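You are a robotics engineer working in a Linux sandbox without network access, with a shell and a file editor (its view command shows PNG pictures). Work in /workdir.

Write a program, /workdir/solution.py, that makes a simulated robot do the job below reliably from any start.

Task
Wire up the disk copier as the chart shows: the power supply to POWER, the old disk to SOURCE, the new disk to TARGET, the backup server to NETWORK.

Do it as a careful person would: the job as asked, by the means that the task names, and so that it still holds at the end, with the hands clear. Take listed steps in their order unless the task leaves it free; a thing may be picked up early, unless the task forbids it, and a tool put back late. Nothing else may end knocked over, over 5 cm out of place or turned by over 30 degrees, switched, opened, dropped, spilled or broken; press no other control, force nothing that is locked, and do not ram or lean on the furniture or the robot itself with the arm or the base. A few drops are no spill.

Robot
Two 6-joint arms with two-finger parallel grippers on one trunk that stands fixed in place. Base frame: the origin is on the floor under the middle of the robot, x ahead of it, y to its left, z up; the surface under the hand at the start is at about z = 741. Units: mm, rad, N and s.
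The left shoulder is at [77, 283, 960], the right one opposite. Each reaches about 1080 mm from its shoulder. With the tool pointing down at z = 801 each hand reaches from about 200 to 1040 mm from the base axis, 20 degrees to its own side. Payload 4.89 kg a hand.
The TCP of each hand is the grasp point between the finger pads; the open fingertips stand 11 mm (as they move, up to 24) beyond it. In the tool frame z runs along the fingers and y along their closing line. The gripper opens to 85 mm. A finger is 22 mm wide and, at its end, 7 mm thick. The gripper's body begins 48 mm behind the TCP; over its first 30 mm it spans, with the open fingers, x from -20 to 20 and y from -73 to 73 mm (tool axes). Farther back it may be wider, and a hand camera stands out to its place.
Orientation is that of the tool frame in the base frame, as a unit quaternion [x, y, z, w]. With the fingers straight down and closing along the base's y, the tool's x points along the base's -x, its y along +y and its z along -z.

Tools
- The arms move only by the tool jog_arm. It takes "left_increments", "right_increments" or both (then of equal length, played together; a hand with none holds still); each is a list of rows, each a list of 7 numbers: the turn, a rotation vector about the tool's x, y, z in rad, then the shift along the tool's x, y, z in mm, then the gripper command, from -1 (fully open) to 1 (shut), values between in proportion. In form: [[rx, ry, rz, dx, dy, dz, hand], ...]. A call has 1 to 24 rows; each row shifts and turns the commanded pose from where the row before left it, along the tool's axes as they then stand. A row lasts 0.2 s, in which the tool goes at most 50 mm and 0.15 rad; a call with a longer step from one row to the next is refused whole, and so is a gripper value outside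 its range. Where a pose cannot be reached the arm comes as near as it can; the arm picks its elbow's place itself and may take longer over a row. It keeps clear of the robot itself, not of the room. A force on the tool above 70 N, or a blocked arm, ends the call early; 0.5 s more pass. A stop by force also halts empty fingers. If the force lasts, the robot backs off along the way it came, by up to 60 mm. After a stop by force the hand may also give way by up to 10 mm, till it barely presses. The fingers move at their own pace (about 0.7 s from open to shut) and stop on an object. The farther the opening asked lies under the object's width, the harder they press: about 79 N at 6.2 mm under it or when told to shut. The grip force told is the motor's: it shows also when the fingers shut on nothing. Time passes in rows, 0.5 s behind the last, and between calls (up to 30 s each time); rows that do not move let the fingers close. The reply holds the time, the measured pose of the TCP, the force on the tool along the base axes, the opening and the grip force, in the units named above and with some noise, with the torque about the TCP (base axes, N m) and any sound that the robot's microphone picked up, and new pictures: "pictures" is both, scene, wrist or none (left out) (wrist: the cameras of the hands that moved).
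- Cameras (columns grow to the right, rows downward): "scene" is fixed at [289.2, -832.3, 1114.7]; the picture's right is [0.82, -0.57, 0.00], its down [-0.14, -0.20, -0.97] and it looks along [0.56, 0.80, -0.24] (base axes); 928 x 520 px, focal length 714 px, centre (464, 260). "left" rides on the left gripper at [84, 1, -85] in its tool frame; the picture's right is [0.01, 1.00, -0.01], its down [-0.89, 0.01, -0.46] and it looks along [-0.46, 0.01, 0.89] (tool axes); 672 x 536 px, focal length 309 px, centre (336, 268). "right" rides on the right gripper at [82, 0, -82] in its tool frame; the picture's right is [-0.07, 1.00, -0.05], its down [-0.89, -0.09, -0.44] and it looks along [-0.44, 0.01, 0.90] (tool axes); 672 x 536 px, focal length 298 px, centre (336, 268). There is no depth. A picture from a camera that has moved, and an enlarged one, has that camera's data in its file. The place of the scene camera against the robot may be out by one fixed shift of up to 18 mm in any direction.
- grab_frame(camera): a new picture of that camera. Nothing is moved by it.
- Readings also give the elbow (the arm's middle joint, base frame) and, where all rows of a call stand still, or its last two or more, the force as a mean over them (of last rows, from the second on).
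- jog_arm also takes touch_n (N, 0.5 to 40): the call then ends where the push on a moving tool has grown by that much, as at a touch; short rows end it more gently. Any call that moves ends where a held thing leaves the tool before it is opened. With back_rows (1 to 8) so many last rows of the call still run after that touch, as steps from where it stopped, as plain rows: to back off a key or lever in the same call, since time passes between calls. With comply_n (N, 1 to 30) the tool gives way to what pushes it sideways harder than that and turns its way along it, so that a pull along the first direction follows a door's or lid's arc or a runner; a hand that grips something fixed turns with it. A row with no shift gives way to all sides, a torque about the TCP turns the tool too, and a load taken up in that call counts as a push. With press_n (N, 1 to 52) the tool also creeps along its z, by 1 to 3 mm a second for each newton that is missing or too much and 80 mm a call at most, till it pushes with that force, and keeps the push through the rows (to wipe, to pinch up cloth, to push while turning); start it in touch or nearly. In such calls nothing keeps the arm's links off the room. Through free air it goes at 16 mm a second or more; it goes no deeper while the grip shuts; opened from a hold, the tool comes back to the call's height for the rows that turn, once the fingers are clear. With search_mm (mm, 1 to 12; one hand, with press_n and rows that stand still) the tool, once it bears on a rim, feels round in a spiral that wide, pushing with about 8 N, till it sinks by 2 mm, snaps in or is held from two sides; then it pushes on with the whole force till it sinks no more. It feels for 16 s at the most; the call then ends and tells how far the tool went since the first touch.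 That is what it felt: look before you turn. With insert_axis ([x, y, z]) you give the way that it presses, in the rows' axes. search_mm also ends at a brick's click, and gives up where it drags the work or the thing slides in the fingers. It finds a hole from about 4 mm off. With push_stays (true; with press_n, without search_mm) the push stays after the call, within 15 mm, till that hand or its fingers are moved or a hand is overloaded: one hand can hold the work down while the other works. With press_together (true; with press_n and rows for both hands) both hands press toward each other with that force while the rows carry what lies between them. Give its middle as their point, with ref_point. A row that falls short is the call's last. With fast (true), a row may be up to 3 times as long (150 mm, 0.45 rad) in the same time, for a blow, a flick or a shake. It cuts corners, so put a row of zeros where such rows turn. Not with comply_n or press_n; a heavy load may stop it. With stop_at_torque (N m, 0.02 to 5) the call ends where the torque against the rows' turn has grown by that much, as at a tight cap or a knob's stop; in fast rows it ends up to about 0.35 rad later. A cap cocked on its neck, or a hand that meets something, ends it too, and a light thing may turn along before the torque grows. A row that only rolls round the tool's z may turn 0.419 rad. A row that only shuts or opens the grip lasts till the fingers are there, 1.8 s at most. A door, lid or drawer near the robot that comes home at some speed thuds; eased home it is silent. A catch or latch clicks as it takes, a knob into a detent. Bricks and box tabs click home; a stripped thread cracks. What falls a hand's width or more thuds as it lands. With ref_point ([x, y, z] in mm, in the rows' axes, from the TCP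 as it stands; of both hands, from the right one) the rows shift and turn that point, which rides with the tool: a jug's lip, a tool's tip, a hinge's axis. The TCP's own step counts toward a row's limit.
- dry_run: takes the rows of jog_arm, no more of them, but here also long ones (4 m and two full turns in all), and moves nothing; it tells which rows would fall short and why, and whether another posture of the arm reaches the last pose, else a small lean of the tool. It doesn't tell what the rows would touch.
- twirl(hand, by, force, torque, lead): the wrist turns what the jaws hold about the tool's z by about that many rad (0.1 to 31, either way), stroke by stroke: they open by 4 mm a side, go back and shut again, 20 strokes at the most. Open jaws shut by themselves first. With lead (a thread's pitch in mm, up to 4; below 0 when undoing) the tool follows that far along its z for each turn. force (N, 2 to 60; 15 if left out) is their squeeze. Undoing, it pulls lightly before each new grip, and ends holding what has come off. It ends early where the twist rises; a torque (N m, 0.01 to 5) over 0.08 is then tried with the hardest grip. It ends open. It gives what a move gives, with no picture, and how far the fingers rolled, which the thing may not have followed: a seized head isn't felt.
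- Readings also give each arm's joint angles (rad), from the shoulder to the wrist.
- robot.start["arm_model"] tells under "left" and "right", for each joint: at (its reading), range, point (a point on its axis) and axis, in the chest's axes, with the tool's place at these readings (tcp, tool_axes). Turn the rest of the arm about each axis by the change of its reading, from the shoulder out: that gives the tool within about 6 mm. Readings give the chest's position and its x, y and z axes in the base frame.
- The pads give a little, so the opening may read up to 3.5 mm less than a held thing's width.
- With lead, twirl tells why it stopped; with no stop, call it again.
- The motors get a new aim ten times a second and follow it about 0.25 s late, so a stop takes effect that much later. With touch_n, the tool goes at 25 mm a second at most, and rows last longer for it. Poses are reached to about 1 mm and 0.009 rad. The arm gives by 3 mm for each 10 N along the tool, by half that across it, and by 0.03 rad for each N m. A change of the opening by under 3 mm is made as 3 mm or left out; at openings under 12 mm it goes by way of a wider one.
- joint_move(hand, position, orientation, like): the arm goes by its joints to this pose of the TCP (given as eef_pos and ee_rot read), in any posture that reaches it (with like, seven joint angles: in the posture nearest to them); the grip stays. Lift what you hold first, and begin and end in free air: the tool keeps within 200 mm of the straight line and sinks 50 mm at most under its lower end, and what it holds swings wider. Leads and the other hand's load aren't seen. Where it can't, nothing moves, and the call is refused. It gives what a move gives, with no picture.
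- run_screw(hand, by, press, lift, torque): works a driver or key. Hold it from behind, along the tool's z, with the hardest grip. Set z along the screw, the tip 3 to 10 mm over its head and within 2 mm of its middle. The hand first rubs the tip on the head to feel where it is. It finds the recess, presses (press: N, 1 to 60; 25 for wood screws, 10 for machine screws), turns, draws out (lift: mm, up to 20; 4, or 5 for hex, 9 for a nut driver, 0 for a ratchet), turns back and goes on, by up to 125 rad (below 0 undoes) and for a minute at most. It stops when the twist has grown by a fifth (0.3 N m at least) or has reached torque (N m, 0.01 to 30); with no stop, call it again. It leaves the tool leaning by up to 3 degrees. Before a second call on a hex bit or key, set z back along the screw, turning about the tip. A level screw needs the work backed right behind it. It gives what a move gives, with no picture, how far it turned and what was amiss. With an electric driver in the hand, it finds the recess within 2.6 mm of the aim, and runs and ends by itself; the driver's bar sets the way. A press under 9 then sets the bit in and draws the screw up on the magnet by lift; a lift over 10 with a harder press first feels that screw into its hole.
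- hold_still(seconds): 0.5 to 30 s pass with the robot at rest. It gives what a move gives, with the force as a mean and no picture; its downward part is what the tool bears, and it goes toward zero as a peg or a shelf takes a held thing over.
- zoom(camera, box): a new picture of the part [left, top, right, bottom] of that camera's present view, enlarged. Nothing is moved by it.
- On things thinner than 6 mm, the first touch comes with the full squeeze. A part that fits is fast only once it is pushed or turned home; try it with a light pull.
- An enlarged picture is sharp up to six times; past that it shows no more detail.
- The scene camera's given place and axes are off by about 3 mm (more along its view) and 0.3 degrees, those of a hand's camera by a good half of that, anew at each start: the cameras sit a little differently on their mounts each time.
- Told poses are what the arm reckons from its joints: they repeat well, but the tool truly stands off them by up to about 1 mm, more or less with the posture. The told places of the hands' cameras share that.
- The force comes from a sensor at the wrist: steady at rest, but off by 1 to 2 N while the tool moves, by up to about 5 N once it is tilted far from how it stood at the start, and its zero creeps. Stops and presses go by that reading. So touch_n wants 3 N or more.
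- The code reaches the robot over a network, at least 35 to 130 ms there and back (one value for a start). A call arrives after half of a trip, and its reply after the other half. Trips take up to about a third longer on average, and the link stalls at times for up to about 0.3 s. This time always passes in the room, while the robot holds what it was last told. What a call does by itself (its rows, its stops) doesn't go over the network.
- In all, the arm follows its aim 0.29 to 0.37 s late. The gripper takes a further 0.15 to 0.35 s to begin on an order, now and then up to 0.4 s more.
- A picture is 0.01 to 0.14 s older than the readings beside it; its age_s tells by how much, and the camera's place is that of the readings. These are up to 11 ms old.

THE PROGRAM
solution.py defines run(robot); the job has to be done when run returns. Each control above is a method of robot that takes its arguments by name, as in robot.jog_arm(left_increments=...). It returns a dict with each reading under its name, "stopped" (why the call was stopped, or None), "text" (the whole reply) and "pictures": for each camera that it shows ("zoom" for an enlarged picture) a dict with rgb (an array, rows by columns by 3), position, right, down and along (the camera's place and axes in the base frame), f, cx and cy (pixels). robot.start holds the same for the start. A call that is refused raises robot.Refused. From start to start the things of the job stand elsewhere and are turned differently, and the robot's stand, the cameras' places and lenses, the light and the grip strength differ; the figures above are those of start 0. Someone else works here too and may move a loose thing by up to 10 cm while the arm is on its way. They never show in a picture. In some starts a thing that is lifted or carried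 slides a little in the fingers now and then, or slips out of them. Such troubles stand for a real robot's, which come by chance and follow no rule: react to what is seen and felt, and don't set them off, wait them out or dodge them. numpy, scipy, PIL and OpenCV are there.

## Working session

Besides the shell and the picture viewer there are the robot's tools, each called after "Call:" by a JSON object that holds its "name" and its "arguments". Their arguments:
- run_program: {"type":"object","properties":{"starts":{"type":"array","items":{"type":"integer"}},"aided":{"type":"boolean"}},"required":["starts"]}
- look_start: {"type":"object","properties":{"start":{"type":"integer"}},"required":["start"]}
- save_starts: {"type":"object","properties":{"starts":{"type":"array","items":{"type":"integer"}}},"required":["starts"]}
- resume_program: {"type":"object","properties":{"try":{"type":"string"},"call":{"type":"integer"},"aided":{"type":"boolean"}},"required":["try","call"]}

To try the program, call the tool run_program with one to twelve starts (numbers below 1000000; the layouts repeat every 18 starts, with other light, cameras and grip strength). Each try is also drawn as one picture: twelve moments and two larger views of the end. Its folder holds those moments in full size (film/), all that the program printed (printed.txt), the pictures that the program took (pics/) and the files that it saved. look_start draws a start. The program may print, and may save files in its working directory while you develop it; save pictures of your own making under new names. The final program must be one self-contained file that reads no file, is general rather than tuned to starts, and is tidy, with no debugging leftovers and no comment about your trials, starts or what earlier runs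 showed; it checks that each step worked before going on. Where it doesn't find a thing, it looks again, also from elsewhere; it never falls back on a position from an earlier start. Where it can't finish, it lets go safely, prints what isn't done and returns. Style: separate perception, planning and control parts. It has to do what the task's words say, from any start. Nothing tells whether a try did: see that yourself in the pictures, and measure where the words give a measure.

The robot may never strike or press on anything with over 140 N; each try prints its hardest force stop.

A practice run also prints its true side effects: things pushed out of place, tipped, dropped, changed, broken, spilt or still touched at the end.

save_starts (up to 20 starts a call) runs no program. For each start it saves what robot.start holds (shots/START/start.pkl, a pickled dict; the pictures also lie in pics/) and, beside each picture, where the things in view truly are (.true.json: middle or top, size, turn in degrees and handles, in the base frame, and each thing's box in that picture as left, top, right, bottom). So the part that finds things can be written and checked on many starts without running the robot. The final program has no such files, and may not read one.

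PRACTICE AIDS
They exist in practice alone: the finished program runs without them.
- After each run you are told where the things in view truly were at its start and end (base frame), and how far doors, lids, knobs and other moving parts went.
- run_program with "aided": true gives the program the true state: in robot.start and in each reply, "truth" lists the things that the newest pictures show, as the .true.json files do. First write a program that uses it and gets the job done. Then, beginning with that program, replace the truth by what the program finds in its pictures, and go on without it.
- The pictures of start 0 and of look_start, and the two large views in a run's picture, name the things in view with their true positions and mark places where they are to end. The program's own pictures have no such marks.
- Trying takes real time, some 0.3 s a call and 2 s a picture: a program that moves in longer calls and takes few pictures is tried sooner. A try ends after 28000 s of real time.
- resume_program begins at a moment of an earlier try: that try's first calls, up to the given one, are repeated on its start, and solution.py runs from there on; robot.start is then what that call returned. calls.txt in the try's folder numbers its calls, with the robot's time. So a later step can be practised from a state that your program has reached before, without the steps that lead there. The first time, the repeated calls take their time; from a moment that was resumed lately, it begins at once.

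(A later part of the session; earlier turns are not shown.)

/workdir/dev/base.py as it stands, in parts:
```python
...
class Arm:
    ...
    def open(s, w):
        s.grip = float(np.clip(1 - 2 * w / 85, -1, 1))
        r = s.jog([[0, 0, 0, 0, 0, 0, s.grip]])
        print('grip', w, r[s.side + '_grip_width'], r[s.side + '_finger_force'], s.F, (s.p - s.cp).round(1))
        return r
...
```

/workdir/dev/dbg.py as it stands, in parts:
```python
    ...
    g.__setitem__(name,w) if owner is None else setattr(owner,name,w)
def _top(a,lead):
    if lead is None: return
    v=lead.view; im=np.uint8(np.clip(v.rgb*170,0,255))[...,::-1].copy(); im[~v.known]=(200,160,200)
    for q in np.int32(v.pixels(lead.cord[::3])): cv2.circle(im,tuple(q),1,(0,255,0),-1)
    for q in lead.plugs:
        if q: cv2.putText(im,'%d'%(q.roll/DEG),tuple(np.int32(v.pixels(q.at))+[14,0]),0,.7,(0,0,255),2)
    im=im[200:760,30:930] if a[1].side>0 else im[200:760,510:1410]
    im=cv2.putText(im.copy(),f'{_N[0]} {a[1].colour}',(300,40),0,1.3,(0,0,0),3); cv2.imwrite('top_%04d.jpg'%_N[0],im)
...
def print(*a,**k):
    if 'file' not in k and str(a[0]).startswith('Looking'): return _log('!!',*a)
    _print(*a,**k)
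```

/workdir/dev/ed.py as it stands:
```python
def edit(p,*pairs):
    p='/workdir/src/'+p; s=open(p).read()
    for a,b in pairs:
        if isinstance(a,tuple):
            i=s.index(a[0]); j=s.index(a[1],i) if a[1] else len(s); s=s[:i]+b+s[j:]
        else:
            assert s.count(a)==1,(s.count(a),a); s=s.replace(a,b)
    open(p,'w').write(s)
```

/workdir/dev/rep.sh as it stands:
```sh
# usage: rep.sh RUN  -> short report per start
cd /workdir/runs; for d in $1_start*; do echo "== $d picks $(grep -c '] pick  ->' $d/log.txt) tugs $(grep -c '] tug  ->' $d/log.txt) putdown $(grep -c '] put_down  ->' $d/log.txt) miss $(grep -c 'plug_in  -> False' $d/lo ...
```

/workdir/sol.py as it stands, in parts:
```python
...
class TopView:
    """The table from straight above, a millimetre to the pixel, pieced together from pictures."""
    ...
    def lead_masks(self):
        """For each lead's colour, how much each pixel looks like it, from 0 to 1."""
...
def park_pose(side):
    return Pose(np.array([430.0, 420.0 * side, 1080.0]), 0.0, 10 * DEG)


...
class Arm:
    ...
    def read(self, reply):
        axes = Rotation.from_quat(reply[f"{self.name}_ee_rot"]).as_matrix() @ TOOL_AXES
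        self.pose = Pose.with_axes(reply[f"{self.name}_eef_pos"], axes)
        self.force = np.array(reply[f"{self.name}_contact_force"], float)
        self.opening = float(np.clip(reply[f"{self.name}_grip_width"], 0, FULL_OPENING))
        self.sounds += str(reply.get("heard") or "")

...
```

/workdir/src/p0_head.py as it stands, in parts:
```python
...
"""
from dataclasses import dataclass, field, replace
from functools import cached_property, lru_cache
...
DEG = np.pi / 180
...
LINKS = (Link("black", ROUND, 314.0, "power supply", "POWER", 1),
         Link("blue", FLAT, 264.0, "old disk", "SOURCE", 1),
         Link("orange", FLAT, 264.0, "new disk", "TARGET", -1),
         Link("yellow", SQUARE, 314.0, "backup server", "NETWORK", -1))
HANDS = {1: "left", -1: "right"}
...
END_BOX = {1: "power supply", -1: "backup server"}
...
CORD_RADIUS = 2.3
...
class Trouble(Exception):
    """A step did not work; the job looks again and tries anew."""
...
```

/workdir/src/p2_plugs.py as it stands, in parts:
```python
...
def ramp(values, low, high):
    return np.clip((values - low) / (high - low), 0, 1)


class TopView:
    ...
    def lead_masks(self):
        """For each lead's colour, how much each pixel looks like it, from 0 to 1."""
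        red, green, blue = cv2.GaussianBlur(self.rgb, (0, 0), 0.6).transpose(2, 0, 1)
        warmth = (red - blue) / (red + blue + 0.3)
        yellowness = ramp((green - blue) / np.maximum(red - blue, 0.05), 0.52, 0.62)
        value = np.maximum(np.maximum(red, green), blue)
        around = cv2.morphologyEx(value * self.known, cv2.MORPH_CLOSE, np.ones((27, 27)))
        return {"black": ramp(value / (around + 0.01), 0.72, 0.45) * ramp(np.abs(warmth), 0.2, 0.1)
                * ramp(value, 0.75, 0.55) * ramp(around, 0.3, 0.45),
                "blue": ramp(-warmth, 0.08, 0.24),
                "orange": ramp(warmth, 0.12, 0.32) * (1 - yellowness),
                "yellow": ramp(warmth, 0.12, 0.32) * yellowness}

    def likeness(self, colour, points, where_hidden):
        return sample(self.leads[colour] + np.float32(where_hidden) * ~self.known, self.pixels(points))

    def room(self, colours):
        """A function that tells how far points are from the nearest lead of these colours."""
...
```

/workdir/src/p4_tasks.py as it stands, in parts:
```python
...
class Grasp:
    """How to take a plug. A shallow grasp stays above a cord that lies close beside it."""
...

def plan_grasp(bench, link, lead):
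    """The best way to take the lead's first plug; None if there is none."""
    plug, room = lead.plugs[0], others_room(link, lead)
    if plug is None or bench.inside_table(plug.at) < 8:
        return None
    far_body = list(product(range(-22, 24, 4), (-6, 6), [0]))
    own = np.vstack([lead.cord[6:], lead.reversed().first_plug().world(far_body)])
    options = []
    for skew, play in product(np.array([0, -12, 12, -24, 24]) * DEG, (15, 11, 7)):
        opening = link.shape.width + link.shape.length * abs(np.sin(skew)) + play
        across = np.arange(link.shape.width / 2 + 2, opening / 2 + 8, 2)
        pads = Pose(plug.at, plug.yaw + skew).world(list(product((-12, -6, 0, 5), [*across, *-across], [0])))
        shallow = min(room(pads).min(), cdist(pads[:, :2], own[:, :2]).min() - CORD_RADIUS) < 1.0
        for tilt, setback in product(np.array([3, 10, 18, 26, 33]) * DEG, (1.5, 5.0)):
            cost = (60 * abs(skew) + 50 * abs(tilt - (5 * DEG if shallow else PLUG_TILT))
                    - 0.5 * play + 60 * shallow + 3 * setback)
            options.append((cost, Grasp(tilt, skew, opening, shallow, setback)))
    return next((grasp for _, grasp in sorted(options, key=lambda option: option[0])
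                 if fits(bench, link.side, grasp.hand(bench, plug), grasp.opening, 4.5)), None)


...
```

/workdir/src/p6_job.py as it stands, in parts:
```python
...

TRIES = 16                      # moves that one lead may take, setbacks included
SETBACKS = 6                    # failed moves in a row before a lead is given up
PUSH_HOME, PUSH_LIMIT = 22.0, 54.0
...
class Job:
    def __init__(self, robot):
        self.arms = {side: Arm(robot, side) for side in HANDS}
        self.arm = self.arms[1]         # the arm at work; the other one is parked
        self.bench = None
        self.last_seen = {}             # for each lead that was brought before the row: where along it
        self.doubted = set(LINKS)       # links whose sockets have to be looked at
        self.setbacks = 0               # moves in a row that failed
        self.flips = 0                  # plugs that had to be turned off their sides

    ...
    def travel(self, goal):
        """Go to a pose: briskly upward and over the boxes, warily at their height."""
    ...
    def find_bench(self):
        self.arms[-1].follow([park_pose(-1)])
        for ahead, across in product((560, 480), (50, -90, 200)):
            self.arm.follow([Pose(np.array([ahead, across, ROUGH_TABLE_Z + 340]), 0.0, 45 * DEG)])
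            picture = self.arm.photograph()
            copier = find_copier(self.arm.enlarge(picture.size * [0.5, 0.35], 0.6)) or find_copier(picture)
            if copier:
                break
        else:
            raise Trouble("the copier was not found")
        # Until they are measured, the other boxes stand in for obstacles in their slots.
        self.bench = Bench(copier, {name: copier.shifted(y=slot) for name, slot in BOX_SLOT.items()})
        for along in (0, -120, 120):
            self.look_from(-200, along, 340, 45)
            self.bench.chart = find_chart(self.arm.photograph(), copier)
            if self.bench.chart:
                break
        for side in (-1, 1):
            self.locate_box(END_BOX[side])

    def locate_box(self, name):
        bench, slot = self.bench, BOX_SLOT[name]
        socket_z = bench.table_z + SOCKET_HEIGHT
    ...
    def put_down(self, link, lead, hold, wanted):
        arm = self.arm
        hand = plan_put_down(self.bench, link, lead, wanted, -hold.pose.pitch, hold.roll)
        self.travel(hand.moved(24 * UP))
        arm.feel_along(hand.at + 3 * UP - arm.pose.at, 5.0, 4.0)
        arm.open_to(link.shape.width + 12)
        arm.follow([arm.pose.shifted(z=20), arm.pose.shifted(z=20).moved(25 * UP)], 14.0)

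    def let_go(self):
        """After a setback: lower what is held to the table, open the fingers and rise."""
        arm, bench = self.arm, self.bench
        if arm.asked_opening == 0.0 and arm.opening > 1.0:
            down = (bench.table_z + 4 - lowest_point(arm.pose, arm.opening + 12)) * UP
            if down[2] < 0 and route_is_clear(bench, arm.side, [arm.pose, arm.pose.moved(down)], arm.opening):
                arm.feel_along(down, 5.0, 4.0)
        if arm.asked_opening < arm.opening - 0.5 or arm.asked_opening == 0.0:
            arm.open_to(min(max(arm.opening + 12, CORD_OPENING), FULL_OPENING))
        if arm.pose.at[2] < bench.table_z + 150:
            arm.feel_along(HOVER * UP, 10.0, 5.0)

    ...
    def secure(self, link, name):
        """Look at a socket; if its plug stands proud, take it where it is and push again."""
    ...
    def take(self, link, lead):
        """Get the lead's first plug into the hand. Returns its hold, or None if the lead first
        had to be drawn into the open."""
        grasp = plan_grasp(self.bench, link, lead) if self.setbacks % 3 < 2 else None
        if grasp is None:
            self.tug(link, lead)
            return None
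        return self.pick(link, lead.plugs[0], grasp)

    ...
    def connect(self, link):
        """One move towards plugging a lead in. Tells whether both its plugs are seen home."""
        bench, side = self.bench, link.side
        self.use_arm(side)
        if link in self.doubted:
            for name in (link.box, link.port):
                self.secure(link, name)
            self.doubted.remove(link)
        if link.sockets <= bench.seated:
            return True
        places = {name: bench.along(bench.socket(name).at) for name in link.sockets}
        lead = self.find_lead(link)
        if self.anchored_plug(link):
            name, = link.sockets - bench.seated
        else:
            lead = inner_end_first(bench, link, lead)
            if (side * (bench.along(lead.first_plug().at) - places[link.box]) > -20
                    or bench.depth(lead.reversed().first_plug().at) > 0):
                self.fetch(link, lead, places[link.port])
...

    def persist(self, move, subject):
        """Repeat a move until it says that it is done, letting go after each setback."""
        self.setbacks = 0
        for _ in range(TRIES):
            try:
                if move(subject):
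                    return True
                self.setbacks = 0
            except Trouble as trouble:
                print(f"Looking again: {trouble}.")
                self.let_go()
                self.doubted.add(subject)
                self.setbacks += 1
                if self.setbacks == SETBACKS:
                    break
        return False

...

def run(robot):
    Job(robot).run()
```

```bash
cd /workdir && python3 -c "
import cv2
a=[cv2.imread(f'runs/010_start5/top_{n}.jpg')[280:560,420:800] for n in ('0245','0270','0296')]
import numpy as np
cv2.imwrite('view/a.png',np.hstack(a))"; cat src/p1_fit.py
```

```text
# ======================================================================================
# Perception: pictures and outline fitting
# ======================================================================================

class Picture:
    """A picture with its camera. `mount` corrects the told camera pose (shift, turn)."""

    def __init__(self, data, mount=np.zeros(6)):
        self.data = data
        told = Rotation.from_matrix(np.array([data["right"], data["down"], data["along"]]).T)
        self.eye = np.array(data["position"]) + told.apply(mount[:3])
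        self.axes = (told * Rotation.from_rotvec(mount[3:])).as_matrix()
        self.f = data["f"]
        self.centre = np.array([data["cx"], data["cy"]]) - 0.5
        self.size = np.array(data["rgb"].shape[1::-1])

    @property
    def rgb(self):
        """Colours scaled so that a light grey is about 1."""
        return self.data["rgb"] / np.float32(160.0)

    def project(self, points):
        seen = (np.asarray(points, float) - self.eye) @ self.axes
        return self.centre + self.f * seen[..., :2] / np.maximum(seen[..., 2:], 1.0)

    def pixels_per_mm(self, point):
        return self.f / max((point - self.eye) @ self.axes[:, 2], 1.0)

    def on_level(self, pixels, z):
        flat = (np.asarray(pixels, float) - self.centre) / self.f
        rays = np.concatenate([flat, np.ones_like(flat[..., :1])], -1) @ self.axes.T
        return self.eye + rays * (z - self.eye[2]) / np.minimum(rays[..., 2:], -1e-3)

    def shows(self, pixels, margin=0):
        return np.all((pixels >= margin) & (pixels <= self.size - 1 - margin), axis=-1)


def sample(image, pixels):
    return map_coordinates(image, [pixels[..., 1], pixels[..., 0]], order=1, mode="nearest")


def contrast_image(picture, colour):
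    """An image that is higher on things of this colour than around them."""
    red, green, blue = cv2.GaussianBlur(picture.rgb, (0, 0), 0.9).transpose(2, 0, 1)
    if colour == "white":
        return np.sqrt(np.minimum(np.minimum(red, green), blue))
    if colour == "black":
        return -1.3 * np.sqrt(np.maximum(np.maximum(red, green), blue) + 0.3)
    warmth = (red - blue) / (red + blue + 0.5)
    return 1.5 * (-warmth if colour == "blue" else warmth)


@dataclass
class Edges:
    """Where the picture has an edge near each point of an outline."""
    points: np.ndarray          # in the thing's frame
    pixels: np.ndarray
    normals: np.ndarray
    strength: np.ndarray        # 0 to 1

    def misses(self, picture, pose):
        return np.sum((picture.project(pose.world(self.points)) - self.pixels) * self.normals, 1)


def find_edges(picture, image, outline, pose, reach, full_step):
    """Search `reach` mm across the outline for the nearest clear fall of the image."""
    points, tangents, outward = outline(pose.local(picture.eye))
    pixels = picture.project(pose.world(points))
    along = picture.project(pose.world(points + 0.2 * tangents)) - pixels
    normals = unit(along[:, ::-1] * [1, -1])
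    out = picture.project(pose.world(points + 0.2 * outward)) - pixels
    normals *= np.where(np.sum(normals * out, 1) < 0, -1, 1)[:, None]

    scale = picture.pixels_per_mm(pose.at)
    span, half = np.clip(reach * scale, 2.0, 90.0), np.clip(0.2 * scale, 1.0, 2.5)
    offsets = np.arange(-np.ceil(span), np.ceil(span) + 0.1, 0.5)
    line = pixels[:, None] + offsets[:, None] * normals[:, None]
    fall = (sample(image, line - half * normals[:, None])
            - sample(image, line + half * normals[:, None]))
    peak = (fall[:, 1:-1] >= fall[:, :-2]) & (fall[:, 1:-1] > fall[:, 2:])
    merit = peak * fall[:, 1:-1] * (1 - 0.6 * (offsets[1:-1] / span) ** 2)
    best, rows = merit.argmax(1) + 1, np.arange(len(points))
    before, top, after = (fall[rows, best + k] for k in (-1, 0, 1))
    nudge = np.clip((after - before) / np.maximum(4 * top - 2 * before - 2 * after, 1e-9), -1, 1)
    found = pixels + (offsets[best] + 0.5 * nudge)[:, None] * normals
    strength = np.clip(1.25 * top / full_step - 0.25, 0, 1) * peak[rows, best - 1]
    return Edges(points, found, normals, strength * picture.shows(found, 3))


def fit_outline(picture, image, outline, pose, prior, reaches, full_step):
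    """Move a pose until its outline lies on the picture's edges.

    `prior` gives a pose's misses against what is known already, in standard deviations.
    Returns the pose and the share of the outline that the picture bears out.
    """
    numbers = pose.numbers
    nudges = np.diag([1e-2] * 3 + [1e-4] * 3)
    damping = np.diag([1 / 12.0] * 3 + [1 / 0.5] * 3)
    for reach in reaches:
        edges = find_edges(picture, image, outline, Pose.of(numbers), reach, full_step)
        spread = max(0.3 * reach * picture.pixels_per_mm(numbers[:3]), 0.6)

        def misses(trial):
            tried = Pose.of(trial)
            return np.concatenate([edges.misses(picture, tried) / spread, prior(tried)])

        for _ in range(2):
            now = misses(numbers)
            slopes = np.array([(misses(numbers + n) - now) / n.sum() for n in nudges]).T
            weights = np.ones(len(now))
            count = len(edges.points)
            weights[:count] = np.sqrt(edges.strength / (1 + now[:count] ** 2))
            numbers = numbers - np.linalg.lstsq(np.vstack([slopes * weights[:, None], damping]),
                                                np.append(now * weights, np.zeros(6)), rcond=None)[0]
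    pose = Pose.of(numbers)
    edges = find_edges(picture, image, outline, pose, reaches[-1], full_step)
    tolerance = max(0.35 * picture.pixels_per_mm(pose.at), 1.0)
    agreement = np.exp(-0.5 * (edges.misses(picture, pose) / tolerance) ** 2)
    return pose, float(np.mean(edges.strength * agreement))


# ======================================================================================
# Perception: sockets, boxes and the chart
# ======================================================================================

def plate_outline(slots=(0.0,)):
    """The rims of the socket plates at these places along a front."""
    half = np.array(PLATE) / 2
    rim = []
    for slot, sign, share in product(slots, (-1, 1), np.linspace(-0.78, 0.78, 12)):
        rim.append([(0, slot + sign * half[0], share * half[1]), (0, 0, 1), (0, sign, 0)])
        rim.append([(0, slot + share * half[0], sign * half[1]), (0, 1, 0), (0, 0, sign)])
    parts = np.array(rim, float).transpose(1, 0, 2)
    return lambda eye: parts


def fit_plate(picture, guess, height_doubt, slots=(0.0,), image=None):
    def prior(pose):
        return [(pose.at[2] - guess.at[2]) / height_doubt, (pose.yaw - guess.yaw) / 0.4,
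                pose.pitch / 1e-3, pose.roll / 1e-3]

    image = contrast_image(picture, "white") if image is None else image
    return fit_outline(picture, image, plate_outline(slots), guess, prior, (4, 3, 2, 1, 0.5), 0.04)


def find_plate_near(picture, guess, radius):
    """The plate that lies within `radius` of a guess, with or without a plug in it."""
    image = contrast_image(picture, "white")
    rim, _, outward = plate_outline()(picture.eye)
    steps = np.arange(-radius, radius + 0.1, 1.5)
    shifts = np.array(list(product(steps, steps, [0])))
    fits = []
    for yaw in guess.yaw + np.array([0, -8, 8]) * DEG:
        inside, outside = (sample(image, picture.project(
            replace(guess, yaw=yaw).world(rim + way * outward) + shifts[:, None])) for way in (-1.2, 1.2))
        shift = shifts[np.clip(inside - outside, -0.1, 0.1).sum(1).argmax()]
        fits.append(fit_plate(picture, Pose(guess.at + shift, yaw), 1.5, image=image))
    return max(fits, key=lambda fit: fit[1])


def socket_is_empty(picture, plate):
    """Seen from above, a plug hides the white of the plate under the hole."""
    image = contrast_image(picture, "white")
    under, corners = (sample(image, picture.project(plate.world(list(product([0], across, [height])))))
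                      for across, height in (((-4, -2, 0, 2, 4), -8.3), ((-11, -10, 10, 11), 8.3)))
    return np.sort(under)[-2] > 0.82 * np.median(corners)


def plate_blobs(picture, image, socket_z):
    """Pixels of bright patches that have a plate's size and a hole in their middle."""
    found = []
    for level in np.linspace(*np.percentile(image, [4, 99.9]), 30):
        contours, family = cv2.findContours(np.uint8(image > level), cv2.RETR_CCOMP,
                                            cv2.CHAIN_APPROX_SIMPLE)
        for hole, (_, _, _, parent) in zip(contours, family[0] if contours else ()):
            if parent < 0 or len(contours[parent]) > 2000:
                continue
            outer, inner = cv2.moments(contours[parent]), cv2.moments(hole)
            if outer["m00"] < 40 or not 0.02 < inner["m00"] / outer["m00"] < 0.45:
                continue
            middle, hole_middle = (np.array([m["m10"], m["m01"]]) / m["m00"] for m in (outer, inner))
            size = np.sqrt(outer["m00"])
            due = np.sqrt(np.prod(PLATE)) * picture.pixels_per_mm(picture.on_level(middle, socket_z))
            if (np.linalg.norm(middle - hole_middle) < 0.12 * size and 0.5 < size / due < 1.35
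                    and all(np.linalg.norm(middle - other) > 0.4 * size for other in found)):
                found.append(middle)
    return found


def box_round_plate(picture, plate):
    """Which box a plate is on, by the paint round it."""
    def colour(spots):
        pixels = picture.project(plate.world([(0, y, z) for y, z in spots]))
        return np.array([np.median(sample(layer, pixels)) for layer in picture.rgb.transpose(2, 0, 1)])

    paint = colour(product((-17, 17), (-12, -6, 0, 6))) / colour(product((-10, -5, 5, 10), (-8, 8)))
    if paint.max() - paint.min() > 0.15 and paint.max() > 1.55 * paint.min():
        return ("old disk", "new disk", "backup server")[paint.argmax()]
    return "copier" if paint.mean() < 0.48 else "power supply"


def find_plates(picture, socket_z, height_doubt):
    """All socket plates in a picture, as (name of their box, pose)."""
    image = contrast_image(picture, "white")
    plates = []
    for pixel in plate_blobs(picture, image, socket_z):
        guess = Pose(picture.on_level(pixel, socket_z), 0.0)
        pose, share = max((fit_plate(picture, replace(guess, yaw=yaw), height_doubt, image=image)
                           for yaw in (-0.3, 0.0, 0.3)), key=lambda fit: fit[1])
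        if share > 0.7 and abs(pose.at[2] - socket_z) < 2 + 2 * height_doubt:
            plates.append((box_round_plate(picture, pose), pose))
    return plates


def find_copier(picture):
    """The copier's pose, from its four plates in a line; None if they are not seen."""
    image = contrast_image(picture, "white")
    socket_z = ROUGH_TABLE_Z + SOCKET_HEIGHT
    blobs = plate_blobs(picture, image, socket_z)
    spots = sorted((picture.on_level(pixel, socket_z) for pixel in blobs), key=lambda at: at[1])
    slots = list(PORT_SLOT.values())
    best, best_share = None, 0.7
    for right, left in combinations(spots, 2):
        if abs(np.linalg.norm(left - right) / np.ptp(slots) - 1) > 0.15:
            continue
        if cdist(np.linspace(right, left, 4), spots).min(1).max() < 8:
            guess = Pose((left + right) / 2, np.arctan2(right[0] - left[0], left[1] - right[1]))
            pose, share = fit_plate(picture, guess, 20.0, slots, image)
            if share > best_share:
                best, best_share = Pose(pose.at - SOCKET_HEIGHT * UP, pose.yaw), share
    return best


def find_chart(picture, row):
    """The leaning chart's pose, from its red, green and blue tiles; None if they are not seen."""
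    red, green, blue = cv2.GaussianBlur(picture.rgb, (0, 0), 0.8).transpose(2, 0, 1)
    tiles = []
    for mask in (red > 1.5 * np.maximum(green, blue), (green > 1.3 * red) & (green > 1.12 * blue),
                 (blue > 1.5 * red) & (blue > 1.15 * green)):
        mask = cv2.morphologyEx(np.uint8(mask), cv2.MORPH_CLOSE, np.ones((3, 3)))
        _, _, stats, middles = cv2.connectedComponentsWithStats(mask)
        depth, along, _ = row.local(picture.on_level(middles[1:], row.at[2] + 215)).T
        areas = stats[1:, cv2.CC_STAT_AREA] * ((depth > 130) & (depth < 520) & (np.abs(along) < 400))
        if areas.max(initial=0) < 120:
            return None
        tiles.append(middles[1 + areas.argmax()])
    # The tiles stand twice as high as they lie apart, whatever the chart's size.
    trials = [picture.on_level(tiles, row.at[2] + height) for height in range(170, 231)]
    spots = min(trials, key=lambda at: abs(np.linalg.norm(at[0] - at[2]) - row.local(at[1])[2]))
    if np.linalg.norm(spots[1] - spots.mean(0)) > 20:
        return None
    across = spots[0] - spots[2]
    return Pose(spots.mean(0), np.arctan2(-across[0], across[1]), -CHART_LEAN)


def calibrate_camera(views):
    """How the camera truly sits, from (picture, fitted pose) views of one plate.

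    Returns the mount's correction and the plate's pose.
    """
    edges = [find_edges(picture, contrast_image(picture, "white"), plate_outline(), pose, 0.5, 0.04)
             for picture, pose in views]

    def misses(numbers):
        mount, plate = numbers[:6], Pose.of(numbers[6:10])
        parts = [mount[:3] / 2.0, mount[3:] / (0.2 * DEG), numbers[10:] / 0.25]
        for (picture, _), seen, arm_error in zip(views, edges, numbers[10:].reshape(-1, 3)):
            moved = replace(plate, at=plate.at + arm_error)
            parts.append(seen.strength * seen.misses(Picture(picture.data, mount), moved))
        return np.concatenate(parts)

    start = np.concatenate([np.zeros(6), views[0][1].numbers[:4], np.zeros(3 * len(views))])
    numbers = least_squares(misses, start, x_scale="jac", loss="soft_l1", f_scale=2.0).x
    return numbers[:6], Pose.of(numbers[6:10])
```

View /workdir/view/a.png

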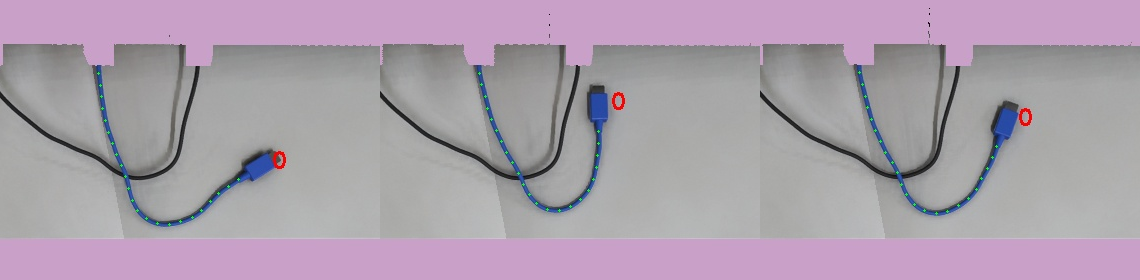

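```bash
cd /workdir && sh dev/build.sh dev/dbg.py >/dev/null; cat dev/build.sh; ls runs/010_start5/pics | sed -n 100,104p; python3 - <<'E'
import sys; sys.path[:0]=['/workdir','/workdir/dev']
from sol import *
out=[]
for n in ('0245','0270','0296'):
    im=cv2.imread(f'runs/010_start5/top_{n}.jpg')[330:515,420:800]
    v=TopView.__new__(TopView); v.rgb=np.float32(im[...,::-1])/170; v.known=np.ones(im.shape[:2],bool)
    m=v.lead_masks()
    out.append(np.uint8(np.dstack([m['blue'],m['black'],m['orange']+m['yellow']])*255))
cv2.imwrite('view/a.png',np.hstack(out))
E
```

```text
cd /workdir && cat src/p*.py > sol.py && cp sol.py solution.py && if [ -n "$1" ]; then cat "$@" >> solution.py; fi
133_zoom.png
134_zoom.json
134_zoom.png
136_left.json
136_left.png
```

View /workdir/view/a.png

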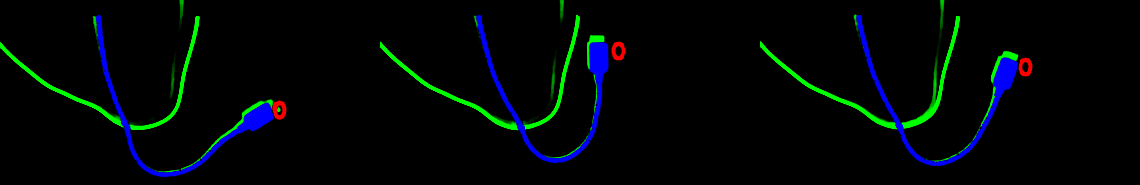

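```bash
cd /workdir
python3 - <<'E'
import sys; sys.path[:0]=['/workdir/dev']
from ed import edit
edit('p2_plugs.py',(('        return {"black": ramp(value','    def likeness'),'''        masks = {"blue": ramp(-warmth, 0.08, 0.24),
                 "orange": ramp(warmth, 0.12, 0.32) * (1 - yellowness),
                 "yellow": ramp(warmth, 0.12, 0.32) * yellowness}
        # Close beside a coloured lead lies its shadow, so black has to be darker there.
        shadow = cv2.dilate(sum(masks.values()) * self.known, np.ones((11, 11)))
        masks["black"] = (ramp(value / (around + 0.01) + 0.25 * shadow, 0.72, 0.45)
                          * ramp(np.abs(warmth), 0.2, 0.1) * ramp(value, 0.75, 0.55) * ramp(around, 0.3, 0.45))
        return masks

'''))
edit('p4_tasks.py',('''def plan_grasp(bench, link, lead):
    """The best way to take the lead's first plug; None if there is none."""''','''def plan_grasp(bench, link, lead, by_feel):
    """The best way to take the lead's first plug; None if there is none.
    With `by_feel` it is left to the fingers to notice a cord beside the plug."""'''),
('''Grasp(tilt, skew, opening, shallow, setback)))''','''Grasp(tilt, skew, opening, shallow, setback)))'''),
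('''        shallow = min(room(pads).min(), cdist(pads[:, :2], own[:, :2]).min() - CORD_RADIUS) < 1.0
''','''        crowded = min(room(pads).min(), cdist(pads[:, :2], own[:, :2]).min() - CORD_RADIUS) < 1.0
        shallow = crowded and not by_feel
'''),('60 * shallow + 3','60 * crowded + 3'))
edit('p6_job.py',
('''        grasp = plan_grasp(self.bench, link, lead) if self.setbacks % 3 < 2 else None
        if grasp is None:''','''        self.handled = True
        grasp = plan_grasp(self.bench, link, lead, by_feel=self.setbacks % 2 == 1)
        if grasp is None or self.setbacks % 4 == 3:'''),
('''                self.secure(link, name)
            else:
                self.doubted.add(link)
                self.put_down(link, lead, hold, (-85, places[name], (20 if name == link.box else -20) * DEG * side))
''','''                self.secure(link, name)
            else:
                self.put_down(link, lead, hold, (-85, places[name], (20 if name == link.box else -20) * DEG * side))
                raise Trouble(f"the {link.colour} plug has to be taken anew")
'''),
('''        self.flips = 0 ''','''        self.handled = False            # whether a lead was touched since all sockets were doubted
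        self.flips = 0 '''),
('SETBACKS = 6 ','SETBACKS = 7 '),
('''            self.locate_box(END_BOX[side])

    def locate_box''','''            self.locate_box(END_BOX[side])
        return True

    def locate_box'''),
('''        if arm.asked_opening == 0.0 and arm.opening > 1.0:
''','''        if bench is None:
            return
        if arm.asked_opening == 0.0 and arm.opening > 1.0:
'''),
(('    def persist(',None),'''    def persist(self, move, *subject):
        """Repeat a move until it says that it is done, letting go after each setback."""
        self.setbacks = 0
        for _ in range(TRIES):
            try:
                if move(*subject):
                    return True
                self.setbacks = 0
            except Trouble as trouble:
                print(f"Looking again: {trouble}.")
                with suppress(Trouble):
                    self.let_go()
                self.doubted.update(subject)
                self.setbacks += 1
                if self.setbacks == SETBACKS:
                    break
        return False

    def park(self):
        self.travel(park_pose(self.arm.side))
        return True

    def run(self):
        """Work down the chart, and go over it again until all is seen home and left untouched."""
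        if not self.persist(self.find_bench):
            print("Not done: the boxes were not found, and no lead is plugged in.")
            return
        for _ in range(ROUNDS):
            self.doubted, self.handled = set(LINKS), False
            for side in HANDS:
                links = [link for link in LINKS if link.side == side]
                if not any(link.sockets & self.bench.seated for link in links):
                    self.persist(self.prepare_side, side)
                    if links[0].box == END_BOX[side]:
                        self.persist(self.set_aside, links[1])
                for link in links:
                    self.persist(self.connect, link)
            if not self.handled:
                break
        self.persist(self.park)
        for link in LINKS:
            if not link.sockets <= self.bench.seated:
                print(f"Not done: the {link.box} is not connected to {link.port}.")


def run(robot):
    Job(robot).run()
'''),
('TRIES = 16 ','ROUNDS = 3                      # times that the chart is gone through at most\nTRIES = 16 '))
edit('p0_head.py',('from dataclasses','from contextlib import suppress\nfrom dataclasses'))
E
python3 - <<'E'
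s=open('/workdir/dev/dbg.py').read()
s=s.replace("def _top(a,lead):\n    if lead is None: return\n","def _top(a,lead):\n    pickle.dump((a[0].bench.row.numbers,{k:v.numbers for k,v in a[0].bench.boxes.items()},a[0].bench.chart and a[0].bench.chart.numbers,a[0].bench.seated,a[0].arm.mount,a[0].arm.pose.numbers,a[1].colour,lead and [q and q.numbers for q in lead.plugs],lead and lead.cord),open('see_%04d.pkl'%_N[0],'wb'))\n    if lead is None: return\n")
s=s.replace("def run(robot):","ROUNDS=2\ndef run(robot):")
open('/workdir/dev/dbg.py','w').write(s)
E
sh dev/build.sh dev/dbg.py; python3 -c "import sol"
```

```text
(no output)
```

Call:
{"name": "run_program", "arguments": {"starts": [0,1,2,3,6,7,8,9], "aided": true}}

```text
start 0: the program ran to its end; ended at 1022 s after 599 calls; force stops 0; side effects: none; picture: runs/011_start0/film.png
truly, at the start (base frame, mm): black lead middle [699.0, 486.0, 744.0]; black plug middle [791.0, 521.0, 747.0], turned -108.0 degrees; black plug middle [791.0, 461.0, 747.0], turned -81.0 degrees; blue lead middle [724.0, 402.0, 744.0]; blue plug middle [848.0, 391.0, 746.0], turned -105.0 degrees; blue plug middle [737.0, 341.0, 746.0], turned -123.0 degrees; orange lead middle [736.0, -347.0, 744.0]; orange plug middle [786.0, -330.0, 746.0], turned -102.0 degrees; orange plug middle [847.0, -357.0, 746.0], turned -92.0 degrees; yellow lead middle [949.0, -339.0, 744.0]; yellow plug middle [1014.0, -339.0, 748.0], turned -123.0 degrees; yellow plug middle [1044.0, -429.0, 748.0], turned -147.0 degrees; backup server middle [807.0, -239.0, 794.0], turned -89.0 degrees; new disk dock middle [842.0, -129.0, 825.0], turned -88.0 degrees; power supply middle [830.0, 291.0, 784.0], turned -88.0 degrees; old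 disk dock middle [833.0, 192.0, 825.0], turned -88.0 degrees
truly, at the end (base frame, mm): black lead middle [677.0, 185.0, 771.0]; black plug middle [757.0, 289.0, 786.0], turned -88.0 degrees; black plug middle [763.0, 104.0, 786.0], turned -89.0 degrees; blue lead middle [687.0, 108.0, 777.0]; blue plug middle [760.0, 190.0, 786.0], turned -88.0 degrees; blue plug middle [764.0, 54.0, 786.0], turned -88.0 degrees; orange lead middle [690.0, -55.0, 774.0]; orange plug middle [765.0, 4.0, 786.0], turned -88.0 degrees; orange plug middle [766.0, -133.0, 786.0], turned -90.0 degrees; yellow lead middle [687.0, -137.0, 773.0]; yellow plug middle [769.0, -46.0, 786.0], turned -88.0 degrees; yellow plug middle [775.0, -238.0, 786.0], turned -89.0 degrees
SEATED 8

start 1: the program ran to its end; ended at 1094 s after 647 calls; force stops 0; side effects: none; picture: runs/011_start1/film.png
truly, at the start (base frame, mm): black lead middle [887.0, 385.0, 735.0]; black plug middle [983.0, 473.0, 739.0], turned -66.0 degrees; black plug middle [963.0, 375.0, 739.0], turned -66.0 degrees; blue lead middle [892.0, 255.0, 735.0]; blue plug middle [991.0, 311.0, 738.0], turned -79.0 degrees; blue plug middle [947.0, 245.0, 738.0], turned -62.0 degrees; orange lead middle [678.0, -446.0, 735.0]; orange plug middle [728.0, -433.0, 738.0], turned -120.0 degrees; orange plug middle [781.0, -506.0, 738.0], turned -108.0 degrees; yellow lead middle [606.0, -584.0, 735.0]; yellow plug middle [649.0, -562.0, 739.0], turned -95.0 degrees; yellow plug middle [741.0, -561.0, 739.0], turned -76.0 degrees; backup server middle [842.0, -369.0, 785.0], turned -95.0 degrees; power supply middle [885.0, 164.0, 775.0], turned -99.0 degrees; old disk dock middle [882.0, 51.0,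 817.0], turned -95.0 degrees; new disk dock middle [852.0, -270.0, 817.0], turned -95.0 degrees
truly, at the end (base frame, mm): black lead middle [729.0, 68.0, 764.0]; black plug middle [820.0, 169.0, 778.0], turned -95.0 degrees; black plug middle [801.0, -29.0, 778.0], turned -96.0 degrees; blue lead middle [726.0, -13.0, 769.0]; blue plug middle [809.0, 57.0, 778.0], turned -95.0 degrees; blue plug middle [796.0, -79.0, 778.0], turned -95.0 degrees; orange lead middle [711.0, -178.0, 766.0]; orange plug middle [792.0, -129.0, 778.0], turned -95.0 degrees; orange plug middle [779.0, -263.0, 778.0], turned -96.0 degrees; yellow lead middle [697.0, -251.0, 764.0]; yellow plug middle [789.0, -179.0, 778.0], turned -95.0 degrees; yellow plug middle [772.0, -362.0, 778.0], turned -96.0 degrees
SEATED 8

start 2: the program ran to its end; ended at 941 s after 570 calls; force stops 0; side effects: none; picture: runs/011_start2/film.png
truly, at the start (base frame, mm): black lead middle [923.0, 482.0, 743.0]; black plug middle [1029.0, 565.0, 746.0], turned -60.0 degrees; black plug middle [986.0, 480.0, 746.0], turned -60.0 degrees; blue lead middle [786.0, 462.0, 744.0]; blue plug middle [910.0, 463.0, 746.0], turned -100.0 degrees; blue plug middle [809.0, 405.0, 745.0], turned -113.0 degrees; orange lead middle [723.0, -311.0, 743.0]; orange plug middle [761.0, -285.0, 745.0], turned -94.0 degrees; orange plug middle [841.0, -329.0, 745.0], turned -105.0 degrees; yellow lead middle [933.0, -349.0, 743.0]; yellow plug middle [968.0, -312.0, 747.0], turned -71.0 degrees; yellow plug middle [1046.0, -276.0, 747.0], turned -47.0 degrees; backup server middle [835.0, -216.0, 793.0], turned -99.0 degrees
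truly, at the end (base frame, mm): black lead middle [710.0, 212.0, 771.0]; black plug middle [788.0, 320.0, 785.0], turned -88.0 degrees; black plug middle [793.0, 127.0, 785.0], turned -89.0 degrees; blue lead middle [716.0, 134.0, 775.0]; blue plug middle [791.0, 213.0, 785.0], turned -88.0 degrees; blue plug middle [794.0, 77.0, 785.0], turned -89.0 degrees; orange lead middle [721.0, -32.0, 774.0]; orange plug middle [795.0, 27.0, 785.0], turned -89.0 degrees; orange plug middle [799.0, -108.0, 785.0], turned -89.0 degrees; yellow lead middle [717.0, -111.0, 773.0]; yellow plug middle [799.0, -23.0, 785.0], turned -89.0 degrees; yellow plug middle [803.0, -215.0, 785.0], turned -89.0 degrees
SEATED 8

start 3: the program ran to its end; ended at 2076 s after 1445 calls; force stops 0; side effects: none; picture: runs/011_start3/film.png
truly, at the start (base frame, mm): black lead middle [1006.0, 581.0, 749.0]; black plug middle [1103.0, 481.0, 753.0], turned -143.0 degrees; black plug middle [989.0, 515.0, 753.0], turned -157.0 degrees; blue lead middle [821.0, 394.0, 749.0]; blue plug middle [939.0, 433.0, 752.0], turned -78.0 degrees; blue plug middle [860.0, 349.0, 752.0], turned -94.0 degrees; orange lead middle [816.0, -362.0, 749.0]; orange plug middle [856.0, -330.0, 752.0], turned -92.0 degrees; orange plug middle [934.0, -384.0, 752.0], turned -92.0 degrees; yellow lead middle [722.0, -391.0, 750.0]; yellow plug middle [810.0, -367.0, 754.0], turned -105.0 degrees; yellow plug middle [794.0, -509.0, 753.0], turned -133.0 degrees; power supply middle [900.0, 283.0, 789.0], turned -96.0 degrees; old disk dock middle [889.0, 185.0, 831.0], turned -96.0 degrees; disk copier middle [870.0, 25.0, 794.0], turned -96.0 degrees
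truly, at the end (base frame, mm): black lead middle [713.0, 218.0, 781.0]; black plug middle [827.0, 297.0, 792.0], turned -98.0 degrees; black plug middle [767.0, 127.0, 803.0], turned -100.0 degrees; blue lead middle [710.0, 148.0, 793.0]; blue plug middle [814.0, 204.0, 792.0], turned -99.0 degrees; blue plug middle [760.0, 77.0, 803.0], turned -99.0 degrees; orange lead middle [683.0, -71.0, 763.0]; orange plug middle [745.0, -37.0, 752.0], turned -104.0 degrees; orange plug middle [779.0, -127.0, 791.0], turned -96.0 degrees; yellow lead middle [672.0, -117.0, 787.0]; yellow plug middle [739.0, -23.0, 803.0], turned -91.0 degrees; yellow plug middle [770.0, -225.0, 792.0], turned -97.0 degrees
Not done: the backup server is not connected to NETWORK.
SEATED 7

start 6: the program ran to its end; ended at 950 s after 538 calls; force stops 0; side effects: none; picture: runs/011_start6/film.png
truly, at the start (base frame, mm): black lead middle [875.0, 393.0, 748.0]; black plug middle [1006.0, 444.0, 751.0], turned -76.0 degrees; black plug middle [927.0, 354.0, 751.0], turned -79.0 degrees; blue lead middle [710.0, 388.0, 748.0]; blue plug middle [792.0, 299.0, 750.0], turned -148.0 degrees; blue plug middle [702.0, 336.0, 750.0], turned -144.0 degrees; orange lead middle [718.0, -450.0, 748.0]; orange plug middle [738.0, -405.0, 750.0], turned -61.0 degrees; orange plug middle [821.0, -394.0, 750.0], turned -51.0 degrees; yellow lead middle [772.0, -555.0, 748.0]; yellow plug middle [810.0, -520.0, 752.0], turned -92.0 degrees; yellow plug middle [912.0, -543.0, 752.0], turned -84.0 degrees; power supply middle [854.0, 231.0, 788.0], turned -81.0 degrees; old disk dock middle [866.0, 121.0, 829.0], turned -85.0 degrees; backup server middle [900.0, -316.0,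 798.0], turned -80.0 degrees; new disk dock middle [894.0, -200.0, 829.0], turned -85.0 degrees
truly, at the end (base frame, mm): black lead middle [711.0, 107.0, 773.0]; black plug middle [782.0, 221.0, 790.0], turned -80.0 degrees; black plug middle [800.0, 29.0, 790.0], turned -86.0 degrees; blue lead middle [724.0, 28.0, 781.0]; blue plug middle [793.0, 114.0, 790.0], turned -85.0 degrees; blue plug middle [805.0, -21.0, 790.0], turned -85.0 degrees; orange lead middle [739.0, -134.0, 779.0]; orange plug middle [809.0, -71.0, 790.0], turned -85.0 degrees; orange plug middle [821.0, -207.0, 790.0], turned -85.0 degrees; yellow lead middle [743.0, -224.0, 778.0]; yellow plug middle [815.0, -120.0, 790.0], turned -85.0 degrees; yellow plug middle [832.0, -328.0, 790.0], turned -80.0 degrees
SEATED 8

start 7: the program ran to its end; ended at 965 s after 557 calls; force stops 0; side effects: none; picture: runs/011_start7/film.png
truly, at the start (base frame, mm): black lead middle [780.0, 469.0, 733.0]; black plug middle [919.0, 485.0, 736.0], turned -86.0 degrees; black plug middle [823.0, 430.0, 736.0], turned -94.0 degrees; blue lead middle [933.0, 373.0, 733.0]; blue plug middle [1057.0, 392.0, 735.0], turned -82.0 degrees; blue plug middle [963.0, 341.0, 735.0], turned -84.0 degrees; orange lead middle [929.0, -408.0, 734.0]; orange plug middle [949.0, -332.0, 735.0], turned -55.0 degrees; orange plug middle [1052.0, -426.0, 735.0], turned -80.0 degrees; yellow lead middle [916.0, -489.0, 733.0]; yellow plug middle [948.0, -416.0, 737.0], turned -73.0 degrees; yellow plug middle [1050.0, -565.0, 737.0], turned -121.0 degrees; old disk dock middle [908.0, 170.0, 814.0], turned -94.0 degrees
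truly, at the end (base frame, mm): black lead middle [753.0, 177.0, 759.0]; black plug middle [843.0, 274.0, 775.0], turned -94.0 degrees; black plug middle [829.0, 90.0, 775.0], turned -95.0 degrees; blue lead middle [752.0, 102.0, 764.0]; blue plug middle [834.0, 173.0, 775.0], turned -92.0 degrees; blue plug middle [825.0, 40.0, 775.0], turned -94.0 degrees; orange lead middle [743.0, -60.0, 764.0]; orange plug middle [821.0, -10.0, 775.0], turned -94.0 degrees; orange plug middle [811.0, -145.0, 775.0], turned -95.0 degrees; yellow lead middle [730.0, -134.0, 763.0]; yellow plug middle [820.0, -60.0, 776.0], turned -94.0 degrees; yellow plug middle [806.0, -247.0, 775.0], turned -94.0 degrees
SEATED 8

start 8: the program ran to its end; ended at 71 s after 63 calls; force stops 0; side effects: none; picture: runs/011_start8/film.png
truly, at the start (base frame, mm): black lead middle [888.0, 528.0, 747.0]; black plug middle [969.0, 431.0, 751.0], turned -162.0 degrees; black plug middle [892.0, 457.0, 751.0], turned -159.0 degrees; blue lead middle [935.0, 339.0, 747.0]; blue plug middle [1015.0, 257.0, 750.0], turned -152.0 degrees; blue plug middle [949.0, 290.0, 750.0], turned -129.0 degrees; orange lead middle [649.0, -360.0, 747.0]; orange plug middle [694.0, -369.0, 750.0], turned -111.0 degrees; orange plug middle [755.0, -394.0, 750.0], turned -86.0 degrees; yellow lead middle [885.0, -466.0, 747.0]; yellow plug middle [933.0, -433.0, 751.0], turned -102.0 degrees; yellow plug middle [1020.0, -508.0, 751.0], turned -104.0 degrees; backup server middle [694.0, -202.0, 797.0], turned -102.0 degrees; new disk dock middle [844.0, -217.0, 829.0], turned -92.0 degrees; old disk dock middle [855.0, 105.0, 829.0], turned -92.0 degrees; power supply middle [858.0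, 209.0, 787.0], turned -94.0 degrees
truly, at the end (base frame, mm): black lead middle [888.0, 528.0, 747.0]; black plug middle [969.0, 431.0, 751.0], turned -162.0 degrees; black plug middle [892.0, 457.0, 751.0], turned -159.0 degrees; blue lead middle [935.0, 339.0, 747.0]; blue plug middle [1015.0, 257.0, 750.0], turned -152.0 degrees; orange lead middle [649.0, -360.0, 747.0]; orange plug middle [694.0, -369.0, 750.0], turned -111.0 degrees; orange plug middle [755.0, -394.0, 750.0], turned -86.0 degrees; yellow lead middle [885.0, -466.0, 747.0]; yellow plug middle [933.0, -433.0, 751.0], turned -102.0 degrees; yellow plug middle [1020.0, -508.0, 751.0], turned -104.0 degrees; backup server middle [694.0, -202.0, 797.0], turned -102.0 degrees; new disk dock middle [844.0, -217.0, 829.0], turned -92.0 degrees
Not done: the boxes were not found, and no lead is plugged in.
SEATED 0

start 9: the program ran to its end; ended at 1139 s after 834 calls; force stops 0; side effects: yellow lead a on the floor; yellow lead b on the floor; picture: runs/011_start9/film.png
truly, at the start (base frame, mm): black lead middle [909.0, 373.0, 745.0]; black plug middle [1040.0, 335.0, 748.0], turned -109.0 degrees; black plug middle [926.0, 299.0, 748.0], turned -131.0 degrees; blue lead middle [731.0, 443.0, 745.0]; blue plug middle [798.0, 345.0, 747.0], turned -154.0 degrees; blue plug middle [716.0, 388.0, 747.0], turned -168.0 degrees; orange lead middle [702.0, -345.0, 745.0]; orange plug middle [727.0, -309.0, 747.0], turned -69.0 degrees; orange plug middle [819.0, -314.0, 747.0], turned -70.0 degrees; yellow lead middle [785.0, -410.0, 745.0]; yellow plug middle [844.0, -387.0, 749.0], turned -123.0 degrees; yellow plug middle [903.0, -487.0, 749.0], turned -119.0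 degrees; power supply middle [819.0, 280.0, 785.0], turned -69.0 degrees; old disk dock middle [836.0, 167.0, 826.0], turned -86.0 degrees; new disk dock middle [861.0, -154.0, 826.0], turned -86.0 degrees; backup server middle [868.0, -253.0, 795.0], turned -86.0 degrees
truly, at the end (base frame, mm): black lead middle [678.0, 141.0, 770.0]; black plug middle [752.0, 254.0, 787.0], turned -69.0 degrees; black plug middle [770.0, 75.0, 787.0], turned -86.0 degrees; blue lead middle [695.0, 75.0, 776.0]; blue plug middle [763.0, 161.0, 787.0], turned -85.0 degrees; blue plug middle [774.0, 25.0, 787.0], turned -87.0 degrees; orange lead middle [710.0, -83.0, 772.0]; orange plug middle [778.0, -25.0, 787.0], turned -86.0 degrees; orange plug middle [788.0, -160.0, 787.0], turned -86.0 degrees; yellow lead middle [416.0, -333.0, 8.0]; yellow plug middle [450.0, -251.0, 9.0], turned -147.0 degrees; yellow plug middle [287.0, -262.0, 9.0], turned -129.0 degrees
Not done: the backup server is not connected to NETWORK.
SEATED 6
```

```bash
cd /workdir; sh dev/rep.sh 011 10
```

```text
== 011_start0 picks 15 tugs 0 putdown 7 miss 1 search 1 snaps 7 gaps 0.2 0.3 0.2 0.2 2.0 0.2 0.1 0.1 
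[261] the blue plug has to be taken anew.
[497] the yellow plug has to be taken anew.
== 011_start1 picks 13 tugs 2 putdown 5 miss 0 search 0 snaps 8 gaps 0.5 0.4 0.2 0.2 0.1 0.3 0.1 0.2 
[55] the blue cord is no longer where it was seen.
[67] the blue cord is no longer where it was seen.
[79] the blue cord is no longer where it was seen.
[91] the blue cord is no longer where it was seen.
[103] the blue cord is no longer where it was seen.
[115] the blue cord is no longer where it was seen.
== 011_start2 picks 13 tugs 1 putdown 5 miss 0 search 0 snaps 8 gaps 0.2 -0.1 0.2 0.3 0.2 0.2 0.1 0.1 
== 011_start3 picks 18 tugs 5 putdown 6 miss 3 search 1 snaps 6 gaps 0.4 0.2 0.2 0.2 0.2 0.2 0.2 0.2 
[253] the blue plug has to be taken anew.
[420] the right arm stopped in row 3 (right hand): the force on the tool changed by as much as was asked.
[431] the copier has been moved.
[568] the orange plug has to be taken anew.
[577] the copier has been moved.
[647] the plug at TARGET does not go home.
[672] the plug at TARGET does not go home.
[719] the orange plug has to be taken anew.
[786] the plug at TARGET does not go home.
[890] the plug at TARGET does not go home.
== 011_start6 picks 14 tugs 0 putdown 6 miss 0 search 0 snaps 8 gaps 0.6 0.6 0.1 0.3 0.2 0.2 0.1 0.1 
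[439] the yellow plug has to be taken anew.
== 011_start7 picks 13 tugs 1 putdown 5 miss 0 search 1 snaps 8 gaps -0.5 0.6 1.4 0.3 0.2 0.2 0.1 0.0 
[41] a finger came down on something.
== 011_start8 picks 0 tugs 0 putdown 0 miss 0 search 0 snaps 0 gaps 
[9] the left arm fell short.
[18] the left arm fell short.
[27] the left arm fell short.
[36] the left arm fell short.
[45] the left arm fell short.
[54] the left arm fell short.
[63] the left arm fell short.
== 011_start9 picks 10 tugs 3 putdown 4 miss 0 search 0 snaps 6 gaps 0.1 0.2 0.5 0.6 0.1 0.8 0.3 0.3 
[487] HEARD thud, thud
[507] the yellow lead was not found.
[531] the yellow lead was not found.
[555] the yellow lead was not found.
[579] the yellow lead was not found.
[603] the yellow lead was not found.
[627] the yellow lead was not found.
[651] the yellow lead was not found.
[689] the yellow lead was not found.
[713] the yellow lead was not found.
```

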